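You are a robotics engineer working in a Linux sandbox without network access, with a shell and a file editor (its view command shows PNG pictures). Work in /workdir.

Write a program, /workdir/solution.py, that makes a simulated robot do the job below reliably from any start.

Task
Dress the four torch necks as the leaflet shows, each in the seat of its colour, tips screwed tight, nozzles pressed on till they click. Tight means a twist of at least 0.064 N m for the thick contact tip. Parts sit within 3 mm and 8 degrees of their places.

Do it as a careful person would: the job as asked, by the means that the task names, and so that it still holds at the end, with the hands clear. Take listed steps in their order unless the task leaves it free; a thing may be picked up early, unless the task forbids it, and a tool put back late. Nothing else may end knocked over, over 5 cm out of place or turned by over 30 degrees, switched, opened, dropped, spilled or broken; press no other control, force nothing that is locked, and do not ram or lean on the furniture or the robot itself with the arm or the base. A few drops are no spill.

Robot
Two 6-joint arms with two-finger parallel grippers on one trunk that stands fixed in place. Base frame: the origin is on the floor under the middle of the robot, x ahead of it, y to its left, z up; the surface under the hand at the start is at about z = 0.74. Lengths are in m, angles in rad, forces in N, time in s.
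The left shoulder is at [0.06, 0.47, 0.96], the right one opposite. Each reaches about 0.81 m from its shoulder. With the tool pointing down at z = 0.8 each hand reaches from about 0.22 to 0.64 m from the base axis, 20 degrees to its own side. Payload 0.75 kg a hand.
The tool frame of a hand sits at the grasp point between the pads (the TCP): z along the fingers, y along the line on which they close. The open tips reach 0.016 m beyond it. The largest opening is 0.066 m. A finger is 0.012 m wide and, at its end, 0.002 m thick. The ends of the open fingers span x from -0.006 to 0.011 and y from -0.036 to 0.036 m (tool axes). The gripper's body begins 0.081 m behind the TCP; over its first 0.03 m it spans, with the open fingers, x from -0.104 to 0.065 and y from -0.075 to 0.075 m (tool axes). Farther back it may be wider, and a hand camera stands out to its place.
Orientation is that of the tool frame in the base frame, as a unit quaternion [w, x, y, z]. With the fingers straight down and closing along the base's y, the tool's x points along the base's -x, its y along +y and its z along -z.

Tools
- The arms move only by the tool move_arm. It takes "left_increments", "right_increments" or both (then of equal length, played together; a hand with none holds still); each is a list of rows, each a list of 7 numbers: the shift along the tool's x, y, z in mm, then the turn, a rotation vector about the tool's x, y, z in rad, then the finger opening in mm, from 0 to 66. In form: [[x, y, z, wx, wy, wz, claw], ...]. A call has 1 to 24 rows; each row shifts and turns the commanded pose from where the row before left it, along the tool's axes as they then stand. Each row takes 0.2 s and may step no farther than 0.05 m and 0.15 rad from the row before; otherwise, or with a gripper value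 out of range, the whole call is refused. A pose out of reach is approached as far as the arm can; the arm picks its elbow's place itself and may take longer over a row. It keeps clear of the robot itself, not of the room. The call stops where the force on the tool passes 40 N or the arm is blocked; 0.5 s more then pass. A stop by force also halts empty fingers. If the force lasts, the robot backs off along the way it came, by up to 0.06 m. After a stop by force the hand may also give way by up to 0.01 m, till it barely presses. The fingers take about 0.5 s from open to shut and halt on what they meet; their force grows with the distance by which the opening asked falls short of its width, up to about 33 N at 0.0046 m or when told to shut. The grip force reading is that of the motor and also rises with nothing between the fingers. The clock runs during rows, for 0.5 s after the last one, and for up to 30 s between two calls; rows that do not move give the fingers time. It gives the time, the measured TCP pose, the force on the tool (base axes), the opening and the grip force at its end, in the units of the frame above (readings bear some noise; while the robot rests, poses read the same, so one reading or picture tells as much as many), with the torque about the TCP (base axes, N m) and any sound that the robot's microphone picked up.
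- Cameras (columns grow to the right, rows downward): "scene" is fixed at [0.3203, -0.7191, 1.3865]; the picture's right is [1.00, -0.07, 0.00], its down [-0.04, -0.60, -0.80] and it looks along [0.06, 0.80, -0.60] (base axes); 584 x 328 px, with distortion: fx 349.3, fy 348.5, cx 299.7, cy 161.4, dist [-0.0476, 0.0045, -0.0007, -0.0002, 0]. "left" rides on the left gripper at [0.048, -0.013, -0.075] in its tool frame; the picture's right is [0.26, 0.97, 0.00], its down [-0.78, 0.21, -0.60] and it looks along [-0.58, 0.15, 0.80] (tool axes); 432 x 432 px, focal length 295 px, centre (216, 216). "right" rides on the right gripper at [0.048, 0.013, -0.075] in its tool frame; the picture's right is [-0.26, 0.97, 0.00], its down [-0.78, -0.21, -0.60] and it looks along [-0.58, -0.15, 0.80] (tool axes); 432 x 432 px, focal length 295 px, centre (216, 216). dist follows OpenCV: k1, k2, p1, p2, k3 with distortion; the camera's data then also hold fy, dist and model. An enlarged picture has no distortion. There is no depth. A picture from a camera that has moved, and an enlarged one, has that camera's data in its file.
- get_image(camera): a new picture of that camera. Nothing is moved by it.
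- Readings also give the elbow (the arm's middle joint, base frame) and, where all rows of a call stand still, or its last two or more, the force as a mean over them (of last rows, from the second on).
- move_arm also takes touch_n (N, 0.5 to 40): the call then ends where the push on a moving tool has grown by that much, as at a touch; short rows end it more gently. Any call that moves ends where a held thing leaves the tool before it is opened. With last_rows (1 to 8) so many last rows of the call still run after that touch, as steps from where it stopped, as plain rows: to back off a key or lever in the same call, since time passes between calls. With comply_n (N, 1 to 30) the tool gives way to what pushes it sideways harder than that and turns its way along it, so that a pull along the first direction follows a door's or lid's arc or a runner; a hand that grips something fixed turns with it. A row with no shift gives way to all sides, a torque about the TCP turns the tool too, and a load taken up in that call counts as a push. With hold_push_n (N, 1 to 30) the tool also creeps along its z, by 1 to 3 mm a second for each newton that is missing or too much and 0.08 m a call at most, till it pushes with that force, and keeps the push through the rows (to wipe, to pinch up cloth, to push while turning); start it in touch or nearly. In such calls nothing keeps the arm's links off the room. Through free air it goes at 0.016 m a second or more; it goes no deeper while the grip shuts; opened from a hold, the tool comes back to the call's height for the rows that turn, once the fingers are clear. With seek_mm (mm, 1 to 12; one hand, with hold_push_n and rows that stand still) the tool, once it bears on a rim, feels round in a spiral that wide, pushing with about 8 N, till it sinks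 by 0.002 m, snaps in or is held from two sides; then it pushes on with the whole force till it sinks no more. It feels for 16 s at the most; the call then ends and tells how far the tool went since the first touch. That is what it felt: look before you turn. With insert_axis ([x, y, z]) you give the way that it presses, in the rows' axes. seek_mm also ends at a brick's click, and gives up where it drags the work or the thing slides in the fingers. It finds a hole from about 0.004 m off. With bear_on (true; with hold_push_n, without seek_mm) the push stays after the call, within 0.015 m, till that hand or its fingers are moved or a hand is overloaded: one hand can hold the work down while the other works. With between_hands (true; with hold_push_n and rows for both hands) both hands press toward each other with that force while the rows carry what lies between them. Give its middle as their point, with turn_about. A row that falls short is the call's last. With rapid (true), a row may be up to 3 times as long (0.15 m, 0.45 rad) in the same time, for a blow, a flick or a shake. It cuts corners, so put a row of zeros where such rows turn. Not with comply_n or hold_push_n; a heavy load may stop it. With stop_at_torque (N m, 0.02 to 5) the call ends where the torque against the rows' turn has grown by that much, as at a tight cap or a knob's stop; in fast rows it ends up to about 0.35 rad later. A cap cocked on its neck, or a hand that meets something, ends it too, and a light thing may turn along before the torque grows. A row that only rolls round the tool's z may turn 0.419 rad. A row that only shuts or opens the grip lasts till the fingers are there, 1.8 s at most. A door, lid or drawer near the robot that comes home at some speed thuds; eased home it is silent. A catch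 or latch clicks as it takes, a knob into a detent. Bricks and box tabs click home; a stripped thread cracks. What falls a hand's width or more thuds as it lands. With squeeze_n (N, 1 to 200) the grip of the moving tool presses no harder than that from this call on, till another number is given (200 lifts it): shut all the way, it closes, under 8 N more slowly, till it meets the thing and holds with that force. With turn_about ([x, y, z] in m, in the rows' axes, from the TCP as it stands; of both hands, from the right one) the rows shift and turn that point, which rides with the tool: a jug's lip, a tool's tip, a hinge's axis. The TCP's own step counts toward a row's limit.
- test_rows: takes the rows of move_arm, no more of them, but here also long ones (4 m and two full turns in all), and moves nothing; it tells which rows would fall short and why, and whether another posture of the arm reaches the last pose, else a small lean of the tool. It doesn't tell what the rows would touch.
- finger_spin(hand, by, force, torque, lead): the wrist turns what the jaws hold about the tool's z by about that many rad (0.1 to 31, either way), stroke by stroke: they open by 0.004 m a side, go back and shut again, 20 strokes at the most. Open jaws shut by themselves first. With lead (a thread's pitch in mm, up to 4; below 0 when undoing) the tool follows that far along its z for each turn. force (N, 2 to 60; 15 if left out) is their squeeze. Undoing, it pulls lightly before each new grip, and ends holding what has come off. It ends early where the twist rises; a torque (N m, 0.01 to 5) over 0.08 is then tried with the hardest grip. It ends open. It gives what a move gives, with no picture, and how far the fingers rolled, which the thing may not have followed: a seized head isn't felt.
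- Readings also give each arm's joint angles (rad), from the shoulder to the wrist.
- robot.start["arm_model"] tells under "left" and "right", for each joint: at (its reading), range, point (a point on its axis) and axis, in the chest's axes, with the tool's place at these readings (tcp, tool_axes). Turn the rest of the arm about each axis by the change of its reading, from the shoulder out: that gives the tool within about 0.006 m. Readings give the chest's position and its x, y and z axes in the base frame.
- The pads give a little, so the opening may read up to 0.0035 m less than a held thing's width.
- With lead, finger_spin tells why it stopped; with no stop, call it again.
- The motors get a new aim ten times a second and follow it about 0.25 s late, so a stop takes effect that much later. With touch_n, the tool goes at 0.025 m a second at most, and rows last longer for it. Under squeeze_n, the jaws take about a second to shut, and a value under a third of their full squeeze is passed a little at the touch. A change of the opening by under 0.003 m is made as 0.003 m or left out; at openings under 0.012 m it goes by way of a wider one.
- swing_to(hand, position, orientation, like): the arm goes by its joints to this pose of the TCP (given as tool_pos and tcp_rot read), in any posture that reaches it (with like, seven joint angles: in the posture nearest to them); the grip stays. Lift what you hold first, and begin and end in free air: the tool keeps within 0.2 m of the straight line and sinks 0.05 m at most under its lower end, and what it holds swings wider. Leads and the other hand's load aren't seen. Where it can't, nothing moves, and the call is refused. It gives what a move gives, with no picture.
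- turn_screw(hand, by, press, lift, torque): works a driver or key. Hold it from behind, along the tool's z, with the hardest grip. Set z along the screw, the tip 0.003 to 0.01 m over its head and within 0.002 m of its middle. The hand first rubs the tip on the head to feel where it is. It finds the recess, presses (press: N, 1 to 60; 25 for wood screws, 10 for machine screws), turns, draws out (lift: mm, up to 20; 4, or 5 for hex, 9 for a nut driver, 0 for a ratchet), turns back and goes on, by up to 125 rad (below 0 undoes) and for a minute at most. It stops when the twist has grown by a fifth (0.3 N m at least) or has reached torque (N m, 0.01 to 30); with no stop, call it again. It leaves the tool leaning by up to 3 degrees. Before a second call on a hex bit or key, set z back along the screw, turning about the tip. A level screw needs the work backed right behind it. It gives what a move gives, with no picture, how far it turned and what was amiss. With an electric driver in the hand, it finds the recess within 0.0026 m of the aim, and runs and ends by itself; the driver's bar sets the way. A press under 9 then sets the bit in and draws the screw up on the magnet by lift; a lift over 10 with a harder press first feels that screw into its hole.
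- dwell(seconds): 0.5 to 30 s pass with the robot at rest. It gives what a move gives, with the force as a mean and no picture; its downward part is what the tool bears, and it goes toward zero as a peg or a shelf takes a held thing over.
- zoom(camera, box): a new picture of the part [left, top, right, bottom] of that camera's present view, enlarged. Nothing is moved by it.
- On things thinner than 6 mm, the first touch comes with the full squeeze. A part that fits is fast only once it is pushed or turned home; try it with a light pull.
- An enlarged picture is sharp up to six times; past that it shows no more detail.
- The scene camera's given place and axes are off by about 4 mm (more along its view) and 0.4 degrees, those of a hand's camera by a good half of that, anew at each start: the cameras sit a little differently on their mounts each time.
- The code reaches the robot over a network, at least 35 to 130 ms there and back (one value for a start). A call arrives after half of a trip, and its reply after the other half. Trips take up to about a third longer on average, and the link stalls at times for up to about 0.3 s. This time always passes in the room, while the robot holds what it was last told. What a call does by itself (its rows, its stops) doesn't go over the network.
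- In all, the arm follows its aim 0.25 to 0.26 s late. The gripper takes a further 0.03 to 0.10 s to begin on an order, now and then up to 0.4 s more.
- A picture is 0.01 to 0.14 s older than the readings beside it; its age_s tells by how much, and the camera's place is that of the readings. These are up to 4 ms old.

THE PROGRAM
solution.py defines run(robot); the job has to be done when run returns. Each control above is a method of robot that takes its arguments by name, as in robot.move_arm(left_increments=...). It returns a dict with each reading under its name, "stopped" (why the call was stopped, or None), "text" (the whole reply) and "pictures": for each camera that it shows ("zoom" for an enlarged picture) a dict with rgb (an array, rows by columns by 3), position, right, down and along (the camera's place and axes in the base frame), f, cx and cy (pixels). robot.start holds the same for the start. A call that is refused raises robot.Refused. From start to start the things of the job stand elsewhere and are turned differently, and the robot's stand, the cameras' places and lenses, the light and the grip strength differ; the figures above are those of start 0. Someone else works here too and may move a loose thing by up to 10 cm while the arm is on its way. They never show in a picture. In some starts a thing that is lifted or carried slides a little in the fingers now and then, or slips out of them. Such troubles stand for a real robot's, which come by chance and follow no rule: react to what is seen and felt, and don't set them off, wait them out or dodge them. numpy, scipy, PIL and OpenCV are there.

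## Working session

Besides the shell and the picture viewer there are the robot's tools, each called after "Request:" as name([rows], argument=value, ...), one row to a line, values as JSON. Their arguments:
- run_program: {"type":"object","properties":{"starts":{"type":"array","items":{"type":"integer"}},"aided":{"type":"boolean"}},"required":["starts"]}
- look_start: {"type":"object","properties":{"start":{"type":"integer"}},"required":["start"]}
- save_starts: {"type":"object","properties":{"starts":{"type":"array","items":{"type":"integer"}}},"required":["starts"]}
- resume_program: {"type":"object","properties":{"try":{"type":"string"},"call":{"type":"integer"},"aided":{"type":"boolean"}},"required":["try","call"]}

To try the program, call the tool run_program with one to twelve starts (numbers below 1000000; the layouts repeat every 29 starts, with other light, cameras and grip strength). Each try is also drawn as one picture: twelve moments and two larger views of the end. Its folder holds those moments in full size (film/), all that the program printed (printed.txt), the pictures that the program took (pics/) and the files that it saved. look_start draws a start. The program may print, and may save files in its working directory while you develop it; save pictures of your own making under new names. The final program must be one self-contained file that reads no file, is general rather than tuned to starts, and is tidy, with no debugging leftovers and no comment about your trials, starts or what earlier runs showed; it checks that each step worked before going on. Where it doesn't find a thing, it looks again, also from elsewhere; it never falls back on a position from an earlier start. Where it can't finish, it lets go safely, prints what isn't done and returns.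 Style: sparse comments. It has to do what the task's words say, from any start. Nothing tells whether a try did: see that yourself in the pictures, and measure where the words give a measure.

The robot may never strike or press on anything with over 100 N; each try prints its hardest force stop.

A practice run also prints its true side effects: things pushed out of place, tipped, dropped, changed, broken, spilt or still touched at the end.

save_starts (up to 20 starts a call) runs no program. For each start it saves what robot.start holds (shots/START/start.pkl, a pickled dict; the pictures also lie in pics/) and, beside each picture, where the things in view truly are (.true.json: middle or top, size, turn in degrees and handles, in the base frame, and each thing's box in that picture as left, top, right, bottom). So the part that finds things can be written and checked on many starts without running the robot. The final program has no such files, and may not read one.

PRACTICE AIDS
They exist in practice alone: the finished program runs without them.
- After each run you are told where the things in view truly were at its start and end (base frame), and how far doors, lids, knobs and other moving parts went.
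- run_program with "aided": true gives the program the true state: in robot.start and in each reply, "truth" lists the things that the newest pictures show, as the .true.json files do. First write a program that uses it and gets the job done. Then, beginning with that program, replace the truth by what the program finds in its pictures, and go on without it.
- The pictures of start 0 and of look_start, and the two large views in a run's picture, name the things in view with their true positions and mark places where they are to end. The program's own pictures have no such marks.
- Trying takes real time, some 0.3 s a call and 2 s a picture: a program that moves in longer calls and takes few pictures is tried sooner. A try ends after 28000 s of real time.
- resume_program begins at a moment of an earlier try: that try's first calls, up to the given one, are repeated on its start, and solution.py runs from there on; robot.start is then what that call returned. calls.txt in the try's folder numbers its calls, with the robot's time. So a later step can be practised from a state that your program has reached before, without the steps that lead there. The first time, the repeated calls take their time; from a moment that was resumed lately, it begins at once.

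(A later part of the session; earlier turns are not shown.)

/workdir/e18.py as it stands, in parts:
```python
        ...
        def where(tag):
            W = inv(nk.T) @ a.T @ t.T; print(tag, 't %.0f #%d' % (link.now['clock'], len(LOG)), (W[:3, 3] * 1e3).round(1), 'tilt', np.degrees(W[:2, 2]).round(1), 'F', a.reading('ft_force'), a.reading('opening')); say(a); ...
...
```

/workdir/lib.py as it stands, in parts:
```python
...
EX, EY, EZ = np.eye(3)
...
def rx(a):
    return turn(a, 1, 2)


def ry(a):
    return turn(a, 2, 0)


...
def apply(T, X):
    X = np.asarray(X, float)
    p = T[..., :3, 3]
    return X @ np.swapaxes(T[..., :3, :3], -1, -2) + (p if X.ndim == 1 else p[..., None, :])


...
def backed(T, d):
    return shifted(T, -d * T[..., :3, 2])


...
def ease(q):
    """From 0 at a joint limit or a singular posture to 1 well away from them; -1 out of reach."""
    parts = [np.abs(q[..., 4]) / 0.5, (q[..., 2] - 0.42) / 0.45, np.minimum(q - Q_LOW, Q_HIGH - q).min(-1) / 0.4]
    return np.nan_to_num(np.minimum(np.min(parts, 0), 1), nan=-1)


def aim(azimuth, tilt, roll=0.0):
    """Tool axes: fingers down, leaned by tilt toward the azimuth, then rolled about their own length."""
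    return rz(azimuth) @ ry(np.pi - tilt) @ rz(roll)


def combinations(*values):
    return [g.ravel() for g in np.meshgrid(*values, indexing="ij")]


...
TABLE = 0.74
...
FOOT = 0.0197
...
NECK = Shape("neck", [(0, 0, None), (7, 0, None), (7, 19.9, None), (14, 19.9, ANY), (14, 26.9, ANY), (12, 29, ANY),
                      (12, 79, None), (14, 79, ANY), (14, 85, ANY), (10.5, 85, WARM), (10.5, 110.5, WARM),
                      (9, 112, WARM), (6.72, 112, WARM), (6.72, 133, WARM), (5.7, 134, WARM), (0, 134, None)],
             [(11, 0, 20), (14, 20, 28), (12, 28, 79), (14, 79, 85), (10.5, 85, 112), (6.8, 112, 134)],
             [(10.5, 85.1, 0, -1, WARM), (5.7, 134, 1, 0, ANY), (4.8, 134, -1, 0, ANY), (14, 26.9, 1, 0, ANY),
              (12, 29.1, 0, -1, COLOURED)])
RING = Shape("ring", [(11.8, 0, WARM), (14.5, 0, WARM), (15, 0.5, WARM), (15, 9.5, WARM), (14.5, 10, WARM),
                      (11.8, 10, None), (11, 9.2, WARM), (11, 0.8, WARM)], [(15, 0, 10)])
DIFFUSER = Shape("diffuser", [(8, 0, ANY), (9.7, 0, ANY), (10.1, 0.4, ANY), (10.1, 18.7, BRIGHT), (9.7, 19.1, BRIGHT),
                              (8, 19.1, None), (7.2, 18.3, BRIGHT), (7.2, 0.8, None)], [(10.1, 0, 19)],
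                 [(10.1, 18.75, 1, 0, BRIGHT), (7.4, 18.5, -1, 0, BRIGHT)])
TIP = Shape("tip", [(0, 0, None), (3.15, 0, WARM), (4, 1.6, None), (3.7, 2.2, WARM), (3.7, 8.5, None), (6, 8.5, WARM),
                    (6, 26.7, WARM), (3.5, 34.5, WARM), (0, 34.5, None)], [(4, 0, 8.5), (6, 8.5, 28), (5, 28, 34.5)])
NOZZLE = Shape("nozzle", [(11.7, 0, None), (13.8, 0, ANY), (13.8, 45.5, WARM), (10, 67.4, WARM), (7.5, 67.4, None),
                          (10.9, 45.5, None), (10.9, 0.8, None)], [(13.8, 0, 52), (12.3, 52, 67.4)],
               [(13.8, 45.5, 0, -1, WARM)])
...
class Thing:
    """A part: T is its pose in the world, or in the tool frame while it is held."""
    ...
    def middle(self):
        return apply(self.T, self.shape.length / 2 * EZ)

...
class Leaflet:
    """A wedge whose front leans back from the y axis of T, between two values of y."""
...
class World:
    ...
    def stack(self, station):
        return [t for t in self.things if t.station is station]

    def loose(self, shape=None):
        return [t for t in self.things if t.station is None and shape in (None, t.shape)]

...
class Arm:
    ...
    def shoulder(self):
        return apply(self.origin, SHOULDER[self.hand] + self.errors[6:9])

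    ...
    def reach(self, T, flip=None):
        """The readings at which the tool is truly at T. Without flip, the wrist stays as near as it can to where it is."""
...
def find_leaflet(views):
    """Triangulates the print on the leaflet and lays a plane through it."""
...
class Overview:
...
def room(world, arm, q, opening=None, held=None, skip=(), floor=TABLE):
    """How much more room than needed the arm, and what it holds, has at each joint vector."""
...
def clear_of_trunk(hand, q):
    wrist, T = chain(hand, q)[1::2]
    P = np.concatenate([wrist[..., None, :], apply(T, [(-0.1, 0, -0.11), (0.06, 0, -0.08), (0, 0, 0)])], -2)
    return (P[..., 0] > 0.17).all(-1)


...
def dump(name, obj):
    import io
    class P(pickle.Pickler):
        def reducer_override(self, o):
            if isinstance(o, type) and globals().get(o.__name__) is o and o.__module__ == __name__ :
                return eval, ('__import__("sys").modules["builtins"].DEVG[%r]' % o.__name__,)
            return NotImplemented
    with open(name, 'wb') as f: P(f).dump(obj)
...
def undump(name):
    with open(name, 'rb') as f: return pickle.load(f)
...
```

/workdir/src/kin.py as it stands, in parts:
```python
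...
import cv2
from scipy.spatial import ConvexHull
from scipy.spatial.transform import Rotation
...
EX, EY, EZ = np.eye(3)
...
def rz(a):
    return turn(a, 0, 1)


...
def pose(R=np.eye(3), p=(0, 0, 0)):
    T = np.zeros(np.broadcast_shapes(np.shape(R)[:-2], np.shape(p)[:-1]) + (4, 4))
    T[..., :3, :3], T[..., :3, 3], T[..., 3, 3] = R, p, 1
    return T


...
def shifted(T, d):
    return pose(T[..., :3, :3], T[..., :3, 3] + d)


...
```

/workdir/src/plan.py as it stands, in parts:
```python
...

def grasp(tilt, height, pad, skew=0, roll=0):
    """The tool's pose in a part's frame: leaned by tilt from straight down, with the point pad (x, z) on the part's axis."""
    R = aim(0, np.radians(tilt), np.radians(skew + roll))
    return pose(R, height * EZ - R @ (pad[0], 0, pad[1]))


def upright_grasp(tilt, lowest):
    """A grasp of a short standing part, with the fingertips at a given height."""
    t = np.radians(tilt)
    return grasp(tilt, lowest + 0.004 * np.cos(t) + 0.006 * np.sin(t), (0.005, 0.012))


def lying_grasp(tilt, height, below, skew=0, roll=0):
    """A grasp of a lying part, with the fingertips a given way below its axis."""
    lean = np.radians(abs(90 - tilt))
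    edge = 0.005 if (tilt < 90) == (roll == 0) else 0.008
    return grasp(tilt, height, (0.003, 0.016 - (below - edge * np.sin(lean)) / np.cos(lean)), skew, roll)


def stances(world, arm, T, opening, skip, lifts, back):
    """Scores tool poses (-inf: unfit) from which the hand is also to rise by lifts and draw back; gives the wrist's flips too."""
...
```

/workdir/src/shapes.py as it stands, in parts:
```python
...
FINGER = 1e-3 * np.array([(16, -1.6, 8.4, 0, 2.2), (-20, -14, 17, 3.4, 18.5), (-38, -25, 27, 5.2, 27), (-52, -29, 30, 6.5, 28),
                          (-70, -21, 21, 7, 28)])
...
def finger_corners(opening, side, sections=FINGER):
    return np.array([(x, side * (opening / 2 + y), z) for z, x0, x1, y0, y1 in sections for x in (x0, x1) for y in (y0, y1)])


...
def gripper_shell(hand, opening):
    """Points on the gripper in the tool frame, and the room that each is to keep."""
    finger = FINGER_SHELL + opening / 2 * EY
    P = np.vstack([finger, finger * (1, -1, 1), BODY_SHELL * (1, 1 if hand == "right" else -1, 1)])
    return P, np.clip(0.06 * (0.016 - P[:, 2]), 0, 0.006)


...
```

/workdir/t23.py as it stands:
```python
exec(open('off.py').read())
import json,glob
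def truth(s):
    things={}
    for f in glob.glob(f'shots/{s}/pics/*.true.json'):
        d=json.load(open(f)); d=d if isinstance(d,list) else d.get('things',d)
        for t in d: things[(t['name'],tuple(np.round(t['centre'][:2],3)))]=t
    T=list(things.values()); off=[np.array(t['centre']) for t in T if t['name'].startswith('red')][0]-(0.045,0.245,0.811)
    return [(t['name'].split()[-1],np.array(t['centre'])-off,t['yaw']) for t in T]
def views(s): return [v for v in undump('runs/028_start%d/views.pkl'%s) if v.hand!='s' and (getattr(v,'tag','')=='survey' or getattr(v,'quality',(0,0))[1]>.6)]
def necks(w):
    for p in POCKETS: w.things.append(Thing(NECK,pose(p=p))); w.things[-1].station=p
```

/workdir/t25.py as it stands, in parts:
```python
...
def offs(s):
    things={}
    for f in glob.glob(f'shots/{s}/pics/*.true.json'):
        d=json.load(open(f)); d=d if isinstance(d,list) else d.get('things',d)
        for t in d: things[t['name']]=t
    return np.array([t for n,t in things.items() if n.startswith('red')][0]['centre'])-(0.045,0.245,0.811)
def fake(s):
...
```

```bash
cd /workdir && cat >> src/plan.py <<'E'


AZIMUTHS = np.arange(72) * np.pi / 36
GRASPS = {NECK: [grasp(tilt, height, (0.004, 0.008)) for tilt, height in ((25, 0.065), (38, 0.055), (50, 0.045), (62, 0.042))],
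          RING: [upright_grasp(tilt, 0.002) for tilt in (15, 30, 40, 50)],
          DIFFUSER: [upright_grasp(tilt, 0.006) for tilt in (15, 30, 40, 50)] + [lying_grasp(tilt, 0.0105, 0.007) for tilt in (60, 80)],
          TIP: [lying_grasp(tilt, 0.019, 0.0045) for tilt in (50, 65, 80, 95, 110)],
          NOZZLE: [lying_grasp(tilt, 0.028, 0.011) for tilt in (50, 65, 80, 95, 110)]}
# Heights of a part's lower end above the foot of the neck: where it is clear of it, where it starts to fit closely, where it rests.
LEVELS = {NECK: (FOOT, FOOT, 0), RING: (0.134, 0.112, 0.085), DIFFUSER: (0.134, 0.134, 0.112), TIP: (0.134, 0.134, 0.1255),
          NOZZLE: (0.16, 0.131, 0.095)}


def turns_of(upright):
    return AZIMUTHS[::2] if upright else np.array([0, -0.15, 0.15, -0.3, 0.3])


def table_stances(world, arm, shape, P, grasps, skip=()):
    """Stances for each grasp and turn, at a part that rests at P."""
    T = P @ pose(rz(turns_of(abs(P[2, 2]) > 0.8))) @ np.array(grasps)[:, None]
    return stances(world, arm, T, 2 * shape.radius + 0.007, skip, (0.04,), 0.04)


def station_stances(world, arm, shape, station, grasps, azimuths=AZIMUTHS):
    """Stances for each grasp and azimuth, at a part that is in its place on a station."""
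    clear, _, rest = LEVELS[shape]
    T = station.T @ pose(rz(azimuths), rest * EZ) @ np.array(grasps)[:, None]
    skip = [t for t in world.stack(station) if t.shape is shape]
    return stances(world, arm, T, 2 * shape.radius + 0.009, skip, ((clear - rest) / 2, clear - rest + 0.015), 0.04)


class NeckRoutes:
    """A neck's foot fits its seat only two ways round, and an arm reaches a station only from some sides, if at all.

    So a neck may have to be set down in a free pocket or seat and taken anew. Turns count in steps of 5 degrees.
    """

    def __init__(self, world, arms):
        self.stations, scene, scores = world.pockets + world.seats, copy.copy(world), []
        for other in self.stations + [None]:
            scene.things = world.loose() + ([Thing(NECK, other.T, other)] if other else [])
            scores.append([[station_stances(scene, arm, NECK, s, GRASPS[NECK])[0] for s in self.stations] for arm in arms])
        self.scores = np.array(scores)

    def costs(self, goal, taken):
        """The cost of a stance [arm, station, grasp, azimuth], and those left for a neck that is held [arm, grasp, turn
        in the hand] or that stands [station, turn]."""
        taken, goal = [self.stations.index(s) for s in taken], self.stations.index(goal)
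        stance = 1 + 2 * (2 - self.scores[taken + [-1]].min(0)) ** 2
        stance[:, taken] = np.inf
        azimuth, turn_ = np.ogrid[:72, :36]
        standing = np.full((8, 36), np.inf)
        for _ in range(5):
            standing[4:, 1:], standing[goal, 0] = np.inf, 0
            held = (stance[..., None] + standing[:, None, (azimuth + turn_) % 36]).min((1, 3))
            standing = (stance[..., None] + held[:, None, :, (turn_ - azimuth) % 36]).min((0, 2, 3))
        standing[4:, 1:], standing[goal, 0] = np.inf, 0
        return stance, np.minimum(held, 99), standing

    def best_order(self, goals, seated):
        """The order in which to move the necks; goals maps where each stands to its seat."""
        @functools.cache
        def finish(done):
            options = []
            for start in goals.keys() - done:
                taken = seated + [goals[s] if s in done else s for s in goals if s is not start]
                stance, held, _ = self.costs(goals[start], taken)
                cost = min((stance[:, self.stations.index(start)].min(-1) + held.mean(-1)).min(), 99) + 99 * (goals[start] in taken)
                later, order = finish(done | {start})
                options.append((cost + later, [start] + order))
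            return min(options, key=lambda o: o[0], default=(0, []))
        return finish(frozenset())
E
sed -i '1i import copy\nimport functools\n' src/kin.py && sed -i 's/^from scipy.spatial import ConvexHull/from scipy.optimize import linear_sum_assignment\nfrom scipy.spatial import ConvexHull/' src/kin.py && ./mk && cat > t26.py <<'E'
_n=__name__; __name__='x'; exec(open('/workdir/t25.py').read())
seen=set()
for s in range(20):
    o=tuple(offs(s).round(3))
    if o in seen: continue
    seen.add(o); w,arms=fake(s); t=time.time(); N=NeckRoutes(w,arms); t1=time.time()
    goals={w.pockets[i]:w.seats[j] for i,j in enumerate((1,3,0,2))}
    c,order=N.best_order(goals,[]); out=[]; taken=list(goals)
    for p in order:
        taken.remove(p); st,held,standing=N.costs(goals[p],taken); out.append('%s %.1f-%.1f'%('bgwr'[w.pockets.index(p)],standing[w.pockets.index(p)].min(),standing[w.pockets.index(p)].max())); taken.append(goals[p])
    print(s,np.array(o[:2]),'%.1f'%c,*out,'%.1fs %.1fs'%(t1-t,time.time()-t1))
for s in range(20):
    w,arms=fake(s); w.things+=[Thing(NECK,x.T,x) for x in w.seats]; t=time.time(); line=[]
    for sh in (RING,DIFFUSER,TIP,NOZZLE):
        parts=w.loose(sh)
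        if not parts: continue
        place=np.array([[station_stances(w,a,sh,x,GRASPS[sh],AZIMUTHS[::2])[0].max(-1) for a in arms] for x in w.seats])
        pick=np.array([[table_stances(w,a,sh,p.T,GRASPS[sh],[p])[0].max(-1) for a in arms] for p in parts])
        M=np.minimum(pick[:,None],place[None]).max((2,3)); i,j=linear_sum_assignment(-np.maximum(M,-9))
        line.append('%s %d/%d nopick %s'%(sh.name,np.isfinite(M[i,j]).sum(),len(parts),[p.middle[:2].round(2).tolist() for p,k in zip(parts,pick) if k.max()<-9]) + ('' if np.isfinite(place.max((1,2))).all() else ' NOPLACE'))
        w.things=[t for t in w.things if t not in parts]+[Thing(sh,shifted(x.T,LEVELS[sh][2]*EZ),x) for x in w.seats]
    print(s,*[l.replace(' nopick []','') for l in line],sep=' | ')
E
python t26.py
```

```text
0 [0.525 0.02 ] 13.9 w 2.0-2.6 g 2.9-4.9 r 2.2-2.5 b 2.0-2.1 4.0s 0.1s
1 [ 0.525 -0.03 ] 16.5 g 4.3-7.0 r 2.7-6.2 b 2.1-2.2 w 2.0-2.0 3.7s 0.1s
2 [0.475 0.02 ] 11.7 g 2.5-4.9 r 2.1-3.1 b 2.0-2.0 w 2.0-2.0 4.7s 0.1s
4 [ 0.475 -0.13 ] 11.6 b 2.1-2.1 g 2.1-2.3 r 4.1-4.1 w 2.1-2.1 5.2s 0.1s
5 [0.475 0.12 ] 9.3 g 2.0-4.1 r 2.0-2.0 b 2.0-2.1 w 2.0-2.0 5.3s 0.1s
6 [0.525 0.12 ] 10.5 g 2.1-4.2 r 2.0-3.1 b 2.0-2.1 w 2.0-2.0 4.8s 0.1s
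8 [0.525 0.07 ] 12.1 g 2.4-4.7 r 2.1-4.1 b 2.0-2.1 w 2.0-2.0 4.5s 0.1s
9 [ 0.525 -0.18 ] 12.1 g 2.2-2.3 w 2.5-3.8 b 2.0-2.1 r 4.1-4.1 4.4s 0.1s
14 [0.475 0.07 ] 10.2 g 2.1-4.2 r 2.0-2.2 b 2.0-2.1 w 2.0-2.0 5.1s 0.1s
0 | ring 4/4 | diffuser 4/4 | tip 1/2 nopick [[0.12, -0.12]] | nozzle 2/2
1 | ring 2/4 nopick [[0.07, 0.05], [0.09, -0.05]] | diffuser 4/4 | tip 2/2 | nozzle 1/2 nopick [[0.06, -0.11]]
2 | ring 4/4 | diffuser 4/4 | tip 2/2 | nozzle 1/2 nopick [[0.1, -0.07]]
3 | ring 4/4 | diffuser 4/4 | tip 2/2 | nozzle 2/2
4 | ring 4/4 | diffuser 4/4 | tip 1/2 nopick [[0.05, 0.03]] | nozzle 0/2 nopick [[0.09, -0.18], [0.06, -0.12]]
5 | ring 4/4 | diffuser 4/4 | tip 1/2 nopick [[0.11, -0.22]] | nozzle 0/2 nopick [[0.08, -0.1], [-0.01, -0.19]]
6 | ring 3/4 nopick [[0.09, -0.04]] | diffuser 3/4 nopick [[0.07, -0.09]] | tip 1/2 nopick [[0.11, -0.18]] | nozzle 1/2 nopick [[-0.06, -0.08]]
7 | ring 4/4 | diffuser 3/4 nopick [[0.08, -0.03]] | tip 2/2 | nozzle 0/2 nopick [[0.06, -0.1], [0.21, -0.29]]
8 | ring 2/4 nopick [[0.07, 0.07], [0.06, -0.14]] | diffuser 3/4 nopick [[0.07, 0.0]] | tip 2/2 | nozzle 2/2
9 | ring 4/4 | diffuser 3/4 nopick [[0.07, 0.03]] | tip 2/2 | nozzle 2/2
10 | ring 4/4 | diffuser 3/4 nopick [[0.13, 0.08]] | tip 2/2 | nozzle 1/2 nopick [[0.1, -0.16]]
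11 | ring 3/4 nopick [[0.09, 0.12]] | diffuser 3/4 nopick [[0.1, 0.04]] | tip 2/2 | nozzle 2/2
12 | ring 4/4 | diffuser 3/4 nopick [[0.07, 0.06]] | tip 2/2 | nozzle 0/2 nopick [[-0.02, -0.26], [-0.02, -0.22]]
13 | ring 3/4 nopick [[0.1, 0.06]] | diffuser 3/4 nopick [[0.09, -0.02]] | tip 2/2 | nozzle 2/2
14 | ring 3/3 | diffuser 3/4 nopick [[0.08, -0.04]] | tip 2/3 nopick [[0.05, 0.14]] | nozzle 1/2 nopick [[-0.19, -0.23]]
15 | ring 3/4 nopick [[0.09, 0.11]] | diffuser 3/4 nopick [[0.07, -0.1]] | tip 1/2 nopick [[-0.16, -0.18]] | nozzle 2/2
16 | ring 4/4 | diffuser 4/4 | tip 1/2 nopick [[0.08, -0.22]] | nozzle 1/2 nopick [[0.05, -0.08]]
17 | ring 3/4 nopick [[0.08, 0.08]] | diffuser 4/4 | tip 1/2 nopick [[0.08, 0.03]] | nozzle 1/2 nopick [[-0.06, -0.07]]
18 | ring 4/4 | diffuser 3/4 nopick [[0.08, -0.02]] | tip 2/2 | nozzle 2/2
19 | ring 3/4 nopick [[0.07, 0.08]] | diffuser 4/4 | tip 0/2 nopick [[0.09, 0.03], [0.06, -0.02]] | nozzle 2/2
```

```bash
cd /workdir && cat > t27.py <<'E'
_n=__name__; __name__='x'; exec(open('/workdir/t25.py').read())
def skewed(G,s,h): return pose(p=h*EZ)@pose(rx(np.radians(s)))@pose(p=-h*EZ)@G
def cats(sh):
    if sh in (RING,DIFFUSER):
        lo=0.002 if sh is RING else 0.006
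        return dict(A=(GRASPS[sh],0),B=([upright_grasp(t,lo+0.002*(sh is DIFFUSER)) for t in (0,22,35,45,55,60)],0),R=([upright_grasp(t,lo)@pose(rz(np.pi),(0.008,0,0)) for t in (0,15,30)],0))
    h,b=(0.019,0.0045) if sh is TIP else (0.028,0.011)
    T=(35,50,65,80,95,110,125,140)
    B=[lying_grasp(t,h,b,0,r) for t in T for r in (0,180)]
    out=dict(A=(GRASPS[sh],0),B=(B,0),C=([lying_grasp(t,h2,b,0,r) for t in T for r in (0,180) for h2 in ((0.013,0.025) if sh is TIP else (0.012,0.042))],0),
       D=([skewed(G,s,h) for G in B for s in (-25,25)],0.010),D2=([skewed(G,s,h) for G in B for s in (-45,45)],0.02))
    if sh is NOZZLE: out['F']=([lying_grasp(t,h,0.004,0,r) for t in T for r in (0,180)],0)
    else: out['E']=([skewed(lying_grasp(t,0.017,0.0045,0,r),90,0.017) for t in T for r in (0,180)],0.024)
    return out
def tst(w,a,p,G,extra):
    T=p.T@pose(rz(turns_of(p.upright)))@np.array(G)[:,None]
    return stances(w,a,T,2*p.shape.radius+0.007+extra,[p],(0.04,),0.04)[0].max()
for s in range(20):
    w,arms=fake(s); L=w.loose()
    for p in L:
        w.things=L+[Thing(NECK,x.T,x) for x in w.seats]; C=cats(p.shape)
        if max(tst(w,a,p,*C['A']) for a in arms)>-9: continue
        line=[]
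        for st in (w.seats,w.pockets):
            w.things=[t for t in L]+[Thing(NECK,x.T,x) for x in st]
            line.append(' '.join('%s%.1f'%(k,v) for k,c in C.items() for v in [max(tst(w,a,p,*c) for a in arms)] if v>-9))
        print(s,p.shape.name[:4],p.middle[:2].round(2),'%4.0f'%np.degrees(np.arctan2(p.T[1,2],p.T[0,2])),*line,sep=' | ')
E
python t27.py
```

```text
0 | tip | [ 0.12 -0.12] | -142 | B0.8 C0.7 | B1.2 C1.3 D0.9
1 | ring | [0.07 0.05] |    0 |  | 
1 | ring | [ 0.09 -0.05] |    0 |  | B0.6
1 | nozz | [ 0.06 -0.11] |  109 |  | 
2 | nozz | [ 0.1  -0.07] |  -93 |  | C1.1 D1.0 D21.3 F1.3
4 | tip | [0.05 0.03] | -112 |  | 
4 | nozz | [ 0.09 -0.18] | -169 | B2.0 C2.0 D2.0 D22.0 F2.0 | A1.2 B2.0 C2.0 D2.0 D22.0 F2.0
4 | nozz | [ 0.06 -0.12] |   -8 | C1.0 F1.1 | A1.2 B1.2 C1.9 F1.7
5 | nozz | [ 0.08 -0.1 ] |   23 |  | F1.4
5 | tip | [ 0.11 -0.22] |  -82 | D1.4 D21.6 E1.6 | D1.4 D21.6 E1.6
5 | nozz | [-0.01 -0.19] |  -26 | B1.0 C1.2 D1.4 D21.8 F1.9 | A1.1 B1.1 C1.6 D1.4 D21.8 F1.9
6 | ring | [ 0.09 -0.04] |    0 |  | B0.6
6 | diff | [ 0.07 -0.09] |    0 |  | 
6 | nozz | [-0.06 -0.08] |  -90 |  | F1.3
6 | tip | [ 0.11 -0.18] |   73 | D0.2 D21.1 | D0.2 D21.1
7 | diff | [ 0.08 -0.03] |    0 |  | 
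7 | nozz | [ 0.06 -0.1 ] |  -15 |  | 
7 | nozz | [ 0.21 -0.29] |   20 | B1.1 C1.3 F1.3 | B1.1 C1.3 F1.3
8 | ring | [0.07 0.07] |    0 |  | A0.7 B1.3 R0.6
8 | ring | [ 0.06 -0.14] |    0 |  | 
8 | diff | [0.07 0.  ] |    0 |  | A0.4 B0.5
9 | diff | [0.07 0.03] |    0 |  | A1.4 B1.6 R1.3
10 | diff | [0.13 0.08] |    0 |  | 
10 | nozz | [ 0.1  -0.16] |   30 | B1.4 C1.5 D1.4 D21.2 F1.6 | B1.5 C1.6 D1.4 D21.2 F1.6
11 | ring | [0.09 0.12] |    0 |  | 
11 | diff | [0.1  0.04] |    0 | B0.3 | A1.6 B1.7 R0.8
12 | diff | [0.07 0.06] |    0 |  | A0.6 B0.9
12 | nozz | [-0.02 -0.26] |  -55 | C0.9 D21.6 F1.2 | C0.9 D21.6 F1.2
12 | nozz | [-0.02 -0.22] |  132 | D21.0 | D21.0
13 | diff | [ 0.09 -0.02] |    0 |  | 
13 | ring | [0.1  0.06] |    0 |  | B0.6
14 | diff | [ 0.08 -0.04] |    0 |  | A0.8 B1.0 R0.5
14 | tip | [0.05 0.14] | -132 | B0.9 C1.3 | D0.8 D21.6
14 | nozz | [-0.19 -0.23] | -129 | B2.0 C2.0 D2.0 D22.0 F2.0 | B2.0 C2.0 D2.0 D22.0 F2.0
15 | ring | [0.09 0.11] |    0 |  | A1.4 B1.3 R1.2
15 | diff | [ 0.07 -0.1 ] |    0 |  | A0.6 B0.9
15 | tip | [-0.16 -0.18] | -128 | B2.0 C2.0 D2.0 D22.0 E1.9 | B2.0 C2.0 D2.0 D22.0 E1.9
16 | nozz | [ 0.05 -0.08] |   79 |  | 
16 | tip | [ 0.08 -0.22] | -148 | B2.0 C2.0 D1.9 D21.7 | B2.0 C2.0 D1.9 D21.7
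17 | ring | [0.08 0.08] |    0 |  | A1.1 B0.9
17 | nozz | [-0.06 -0.07] | -116 | B0.8 C1.3 D1.3 D21.7 F1.9 | B0.8 C1.3 D1.3 D21.7 F1.9
17 | tip | [0.08 0.03] |   90 |  | A1.3 B1.3 C1.3 D1.3 D21.2 E1.6
18 | diff | [ 0.08 -0.02] |    0 |  | A1.8 B1.8 R1.5
19 | ring | [0.07 0.08] |    0 |  | A0.4 B0.3
19 | tip | [0.09 0.03] |   29 |  | A1.5 B1.5 C1.6 D1.5 D21.3
19 | tip | [ 0.06 -0.02] | -126 |  | D21.2
```

```bash
cd /workdir && cat > t28.py <<'E'
_n=__name__; __name__='x'; exec(open('/workdir/t25.py').read())
import os
LEAF={}
if os.path.exists('leaf.pkl'): LEAF=undump('leaf.pkl')
else:
    for s in (2,4,5,7,12,14,17): LEAF[s]=find_leaflet(views(s))
    dump('leaf.pkl',LEAF)
def fake2(s):
    w,arms=fake(s); w.leaflet=LEAF.get(s,Leaflet(pose(p=(0.5,0,TABLE)),-.1,.1)); return w,arms
def dense(w,a,p,extra=0.005,emin=0.1):
    sh=p.shape
    if p.upright:
        az,t,r=combinations(np.arange(0,6.28,0.06),np.radians(np.arange(0,56,4)),np.radians([0,-12,12,180]))
        R=aim(az,t,r); op=np.full(len(R),2*sh.radius+extra); low=sh.length-0.006; c=p.middle
    else:
        az,t,r=combinations(np.arange(0,6.28,0.1),np.radians(np.arange(0,60,5)),np.arange(0,6.28,0.1))
        R=aim(az,t,r); ax=p.T[:3,2]; sk=np.arcsin(np.abs(R[:,:,1]@ax)); ok=(sk<SK)&(np.abs(R[:,2,1])<(0.35 if sh is NOZZLE else 0.2)); R=R[ok]; sk=sk[ok]
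        op=2*sh.radius/np.cos(sk)+0.01*np.tan(sk)+extra; low=sh.radius-0.003; c=apply(p.T,(0.028 if sh is NOZZLE else 0.018)*EZ)
    # lowest point of the pads' tip edge at height low, near the axis
    tipx=np.where(R[:,2,0]<0,0.008,-0.001); P=np.stack([0.003+0*tipx,0*tipx,0.013+0*tipx],1)
    T=pose(R,c-(R@P[...,None])[...,0]); z=T[:,2,3]+R[:,2,0]*tipx+R[:,2,2]*0.016; T[:,2,3]+=TABLE+low-z
    best=(-1,)
    for flip in (1,-1):
        q=a.reach(T,flip); ok=np.flatnonzero((ease(q)>emin)&clear_of_trunk(a.hand,q))
        for o in np.unique((op[ok]/0.003).round()):
            i=ok[(op[ok]/0.003).round()==o]; r=room(w,a,q[i],o*0.003,None,[p],TABLE-0.002); k=r.argmax()
            best=max(best,(r[k],np.degrees(np.arccos(-R[i[k],2,2])),ease(q[i[k]])))
    return best
if _n=='__main__':
  for s,L in LEAF.items(): print(s,L.T[:2,3].round(3),np.degrees(np.arctan2(L.T[1,0],L.T[0,0])).round(),np.round(L.span,2))
  for s in range(20):
    w,arms=fake2(s); L=w.loose()
    for p in L:
        w.things=L+[Thing(NECK,x.T,x) for x in w.pockets]
        if max(table_stances(w,a,p.shape,p.T,GRASPS[p.shape],[p])[0].max() for a in arms)>-9 or p.middle[0]<-0.1 or abs(p.middle[1])>0.2: continue
        line=[]
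        for SK in ((0.1,) if p.upright else (0.1,0.5,0.8)):
            b=max(dense(w,a,p) for a in arms); line.append('%.1fmm t%.0f e%.1f'%(b[0]*1e3,*b[1:]) if len(b)>1 else 'none')
        d=min(np.linalg.norm(a.shoulder[:2]-p.middle[:2]) for a in arms)
        print(s,p.shape.name[:4],p.middle[:2].round(3),'%4.0f'%np.degrees(np.arctan2(p.T[1,2],p.T[0,2])),'%.3f'%d,*line,sep=' | ')
E
python t28.py
```

```text
2 [ 0.167 -0.019] -6.0 [-0.23  0.22]
4 [0.156 0.098] 8.0 [-0.25  0.2 ]
5 [ 0.154 -0.006] -4.0 [-0.26  0.27]
7 [0.154 0.042] -4.0 [-0.22  0.23]
12 [ 0.111 -0.024] -3.0 [-0.3   0.14]
14 [0.158 0.006] -7.0 [-0.18  0.28]
17 [0.159 0.062] 4.0 [-0.19  0.26]
0 | tip | [ 0.122 -0.122] | -142 | 0.693 | 3.3mm t35 e0.3 | 3.3mm t35 e0.3 | 3.3mm t35 e0.3
1 | ring | [0.072 0.052] |    0 | 0.699 | -2.0mm t36 e0.2
1 | ring | [ 0.093 -0.05 ] |    0 | 0.681 | 4.6mm t28 e0.2
1 | nozz | [ 0.062 -0.113] |  109 | 0.620 | 0.8mm t35 e0.2 | 0.9mm t25 e0.2 | 4.2mm t15 e0.2
2 | nozz | [ 0.096 -0.067] |  -93 | 0.663 | 10.9mm t30 e0.1 | 11.5mm t25 e0.2 | 11.5mm t25 e0.3
4 | ring | [0.062 0.179] |    0 | 0.636 | 3.7mm t36 e0.1
4 | tip | [0.05  0.025] | -112 | 0.591 | -5.4mm t10 e0.1 | -5.3mm t10 e0.1 | -3.4mm t10 e0.2
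5 | nozz | [ 0.083 -0.1  ] |   23 | 0.671 | 8.6mm t30 e0.1 | 9.0mm t25 e0.1 | 10.6mm t25 e0.1
6 | ring | [ 0.092 -0.04 ] |    0 | 0.680 | 4.6mm t28 e0.2
6 | diff | [ 0.074 -0.091] |    0 | 0.696 | 8.5mm t32 e0.1
6 | nozz | [-0.061 -0.077] |  -90 | 0.588 | 5.7mm t20 e0.8 | 5.7mm t20 e0.8 | 5.7mm t20 e0.8
6 | tip | [ 0.108 -0.176] |   73 | 0.707 | 1.2mm t50 e0.1 | 3.1mm t40 e0.2 | 3.1mm t40 e0.2
7 | diff | [ 0.083 -0.032] |    0 | 0.714 | 7.0mm t40 e0.1
7 | nozz | [ 0.064 -0.102] |  -15 | 0.656 | -0.6mm t25 e0.1 | 6.0mm t20 e0.2 | 6.0mm t20 e0.2
7 | tip | [-0.042  0.191] |  133 | 0.496 | 4.1mm t15 e0.7 | 4.4mm t10 e0.8 | 4.4mm t10 e0.8
8 | ring | [ 0.058 -0.138] |    0 | 0.660 | 1.0mm t24 e0.1
10 | nozz | [ 0.102 -0.165] |   30 | 0.669 | 11.5mm t25 e0.3 | 11.5mm t25 e0.3 | 11.5mm t25 e0.3
11 | ring | [0.094 0.12 ] |    0 | 0.693 | 4.0mm t32 e0.2
13 | diff | [ 0.086 -0.017] |    0 | 0.722 | 0.3mm t44 e0.2
13 | ring | [0.095 0.062] |    0 | 0.681 | 4.6mm t28 e0.2
14 | tip | [0.106 0.143] |  139 | 0.581 | 5.0mm t0 e0.3 | 5.0mm t0 e0.3 | 5.0mm t0 e0.3
14 | tip | [0.053 0.137] | -132 | 0.537 | 1.2mm t20 e0.3 | 4.2mm t10 e0.5 | 5.0mm t0 e0.8
16 | nozz | [ 0.053 -0.075] |   79 | 0.660 | -7.9mm t45 e0.1 | -6.6mm t30 e0.2 | -4.8mm t25 e0.2
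17 | nozz | [-0.063 -0.07 ] | -116 | 0.444 | 6.2mm t40 e0.6 | 6.6mm t55 e1.0 | 9.3mm t35 e0.4
19 | tip | [ 0.064 -0.018] | -126 | 0.577 | 3.4mm t5 e0.1 | 4.1mm t5 e0.1 | 5.0mm t0 e0.3/workdir/t28.py:17: RuntimeWarning: invalid value encountered in arcsin
  R=aim(az,t,r); ax=p.T[:3,2]; sk=np.arcsin(np.abs(R[:,:,1]@ax)); ok=(sk<SK)&(np.abs(R[:,2,1])<(0.35 if sh is NOZZLE else 0.2)); R=R[ok]; sk=sk[ok]
```

```bash
cd /workdir && python - <<'E'
s=open('src/shapes.py').read()
s=s.replace("np.clip(0.06 * (0.016 - P[:, 2]), 0, 0.006)","np.clip(0.03 * (0.016 - P[:, 2]), 0, 0.003)")
open('src/shapes.py','w').write(s)
s=open('src/plan.py').read()
s=s[:s.index("def grasp(tilt")]+'''def grasp(tilt, height, pad):
    """The tool's pose in a part's frame: leaned by tilt from straight down, with the point pad (x, z) on the part's axis."""
    R = aim(0, np.radians(tilt))
    return pose(R, height * EZ - R @ (pad[0], 0, pad[1]))


def upright_grasp(tilt, lowest):
    """A grasp of a short standing part, with the fingertips at a given height."""
    t = np.radians(tilt)
    return grasp(tilt, lowest + 0.004 * np.cos(t) + 0.006 * np.sin(t), (0.005, 0.012))


def lying_grasp(tilt, height, below):
    """A grasp of a lying part, with the fingertips a given way below its axis."""
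    lean = np.radians(abs(90 - tilt))
    return grasp(tilt, height, (0.003, 0.016 - (below - 0.005 * np.sin(lean)) / np.cos(lean)))


AZIMUTHS = np.arange(72) * np.pi / 36
GRASPS = {NECK: [grasp(tilt, height, (0.004, 0.008)) for tilt, height in ((25, 0.065), (38, 0.055), (50, 0.045), (62, 0.042))],
          RING: [upright_grasp(tilt, 0.002) for tilt in (20, 30, 40, 50)],
          DIFFUSER: [upright_grasp(tilt, 0.006) for tilt in (20, 30, 40, 50)] + [lying_grasp(tilt, 0.0105, 0.007) for tilt in (60, 80)],
          TIP: [lying_grasp(tilt, 0.019, 0.0045) for tilt in (55, 68, 80, 95, 110)],
          NOZZLE: [lying_grasp(tilt, 0.028, 0.011) for tilt in (55, 68, 80, 95, 110)]}
# Heights of a part's lower end above the neck's: where it is just clear, where it starts to fit closely, where it rests.
LEVELS = {NECK: (FOOT, FOOT, 0), RING: (0.134, 0.112, 0.085), DIFFUSER: (0.134, 0.134, 0.112), TIP: (0.134, 0.134, 0.1255),
          NOZZLE: (0.16, 0.131, 0.095)}


def stances(world, arm, T, opening, skip, lifts=(0.04,)):
    """The cost (inf: unfit) of tool poses from which the hand is also to draw back and to rise, and the wrist's flip for each."""
    shape, T = T.shape[:-2], T.reshape(-1, 4, 4)
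    fingertips = apply(T, [p for side in (-1, 1) for p in finger_corners(opening, side, FINGER[:2])])
    costs = np.full((2, len(T)), np.inf)
    for cost, flip in zip(costs, (1, -1)):
        i = np.flatnonzero((ease(arm.reach(T, flip)) > 0.08) & (fingertips[..., 2].min(-1) > TABLE + 0.0005))
        qs = np.array([arm.reach(P, flip) for P in [T[i], backed(T[i], 0.04)] + [shifted(T[i], h * EZ) for h in lifts]])
        easy, space = ease(qs).min(0), np.full(len(i), 0.009)
        ok = (easy > 0.08) & clear_of_trunk(arm.hand, qs).all(0) & (np.ptp(qs, axis=0).max(-1) < 1)
        for q in qs:
            for k in np.array_split(np.flatnonzero(ok), ok.sum() // 300 + 1) if ok.any() else ():
                space[k] = np.minimum(space[k], room(world, arm, q[k], opening, None, skip, TABLE - 0.008))
            ok &= space > 0
        cost[i[ok]] = 0.2 / easy[ok] + 0.003 / (space[ok] + 0.001) + np.abs(qs[0, ok]) @ (0, 0, 0, 0.05, 0, 0.02) - 0.5
    return costs.min(0).reshape(shape), (1 - 2 * costs.argmin(0)).reshape(shape)


def direct_grasps(shape, P):
    """Tool poses [grasp, turn] at a part that rests at P, by the grasps with which it can be put in its place."""
    turns = AZIMUTHS[::2] if abs(P[2, 2]) > 0.8 else np.array([0, -0.1, 0.1])
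    return P @ pose(rz(turns)) @ np.array(GRASPS[shape])[:, None]


def station_stances(world, arm, shape, station, grasps, azimuths=AZIMUTHS):
    """Stances [grasp, azimuth] at a part that is in its place on a station."""
    clear, _, rest = LEVELS[shape]
    T = station.T @ pose(rz(azimuths), rest * EZ) @ np.array(grasps)[:, None]
    skip = [t for t in world.stack(station) if t.shape is shape]
    return stances(world, arm, T, 2 * shape.radius + 0.009, skip, ((clear - rest) / 2, clear - rest + 0.015))


def loose_holds(thing, lifting):
    """Other ways to take hold of a part on the table, to lift it or just to drag it: tool poses, opening, skew and cost."""
    shape, r = thing.shape, thing.shape.posts[:, 0].max()
    if thing.upright:
        yaw, spots, sways = 0, [shape.length], (0, -0.12, 0.12)
        ways = [(2 * r + 0.006, d, 0, 0.012 - 2 * d) for d in (0.004, 0.006)] if lifting else [(0, 0.005 if shape is RING else 0.002, 0, 0)]
    else:
        yaw, sways = np.arctan2(thing.T[1, 2], thing.T[0, 2]), (0, -0.15, 0.15, -0.3, 0.3)
        spots = {TIP: (0.013, 0.018, 0.023), NOZZLE: (0.012, 0.028, 0.04), NECK: (0.045, 0.065)}.get(shape, [shape.length / 2])
        if lifting:
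            ways = [(2 * r / np.cos(s) + 0.01 * abs(np.tan(s)) + 0.006, max(0.0035, 0.45 * r), s, abs(s)) for s in (0, -0.35, 0.35, -0.7, 0.7)]
        else:
            ways = [(2 * r * np.sin(a), -r * np.cos(a), 0, 1 - a) for a in (0.55, 0.9)]
    for opening, depth, skew, cost in ways:
        heading, lean, sway, spot = combinations(AZIMUTHS[::2] if thing.upright else (0, np.pi), np.arange(-10, 11) * 0.095, sways, spots)
        R = ry(np.pi - lean)
        edge = np.column_stack([0.0034 + np.clip(0.0075 * lean, -0.003, 0.003), 0 * lean, np.full(len(lean), 0.016)])
        p = np.outer(max(depth, 0) / 2 * np.tan(lean), EX) - depth * EZ - (R @ edge[..., None])[..., 0]
        T = pose(rz(yaw + skew + heading) @ rx(sway), apply(thing.T, np.outer(spot, EZ))) @ pose(R, p)
        yield T, opening, skew, cost + np.abs(sway) + 0.3 * np.abs(lean) + 20 * np.abs(spot - np.median(spots))


'''+s[s.index("class NeckRoutes"):]
s=s.replace("self.stations, scene, scores = ","self.stations, scene, costs = ").replace("scores.append(","costs.append(").replace("self.scores = np.array(scores)","self.beside = np.array(costs)").replace("stance = 1 + 2 * (2 - self.scores[taken + [-1]].min(0)) ** 2","stance = 1 + self.beside[taken + [-1]].max(0)")
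s=s.replace("0.012 - 2 * d)","0.6 - 100 * d)")
open('src/plan.py','w').write(s)
E
./mk && cat > t29.py <<'E'
_m=__name__; __name__='x'; exec(open('/workdir/t28.py').read().replace("if _n=='__main__'","if 0"))
def besthold(w,arms,p,lifting):
    return min((stances(w,a,T,op,[p])[0]+c).min() for a in arms for T,op,sk,c in loose_holds(p,lifting))
for s in range(20):
    w,arms=fake2(s); L=w.loose(); out=[]; t=time.time()
    for p in L:
        w.things=L+[Thing(NECK,x.T,x) for x in w.seats]
        c=min(stances(w,a,direct_grasps(p.shape,p.T),2*p.shape.radius+0.007,[p])[0].min() for a in arms)
        if c<1.3: continue
        w.things=L+[Thing(NECK,x.T,x) for x in w.pockets]
        b=besthold(w,arms,p,True); out.append('%s%s %.1f>%.1f'%(p.shape.name[0],'' if b<2 else p.middle[:2].round(2),c,b)+(' D%.1f'%besthold(w,arms,p,False) if b>2 else ''))
    print(s,*out,'%.0fs'%(time.time()-t),sep=' | ')
E
python t29.py
```

```text
0 | t 1.5>0.7 | 1s
1 | r[0.07 0.05] inf>3.7 D3.6 | r inf>0.8 | n inf>1.6 | 1s
2 | n inf>0.9 | 1s
3 | 0s
4 | t[0.05 0.03] inf>inf D1.7 | 1s
5 | n inf>1.1 | t inf>1.1 | 1s
6 | r inf>0.8 | d inf>0.9 | n inf>0.8 | t inf>1.4 | 1s
7 | d inf>1.4 | n inf>1.3 | n inf>0.7 | 1s
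8 | r inf>0.4 | r inf>1.6 | d inf>0.6 | t 2.0>0.7 | 1s
9 | d inf>0.2 | 1s
10 | n inf>0.4 | 1s
11 | r inf>1.3 | 0s
12 | d inf>0.5 | n inf>1.0 | n inf>1.0 | 1s
13 | d[ 0.09 -0.02] inf>2.2 D1.5 | r inf>0.8 | 1s
14 | d inf>0.5 | t inf>0.8 | 1s
15 | r 2.0>0.4 | d inf>0.5 | 1s
16 | n[ 0.05 -0.08] inf>inf D1.6 | 1s
17 | r inf>0.6 | n inf>0.7 | t inf>0.5 | 1s
18 | d inf>0.2 | t inf>0.2 | 1s
19 | r inf>0.6 | t inf>0.3 | t inf>0.8 | 1s
```

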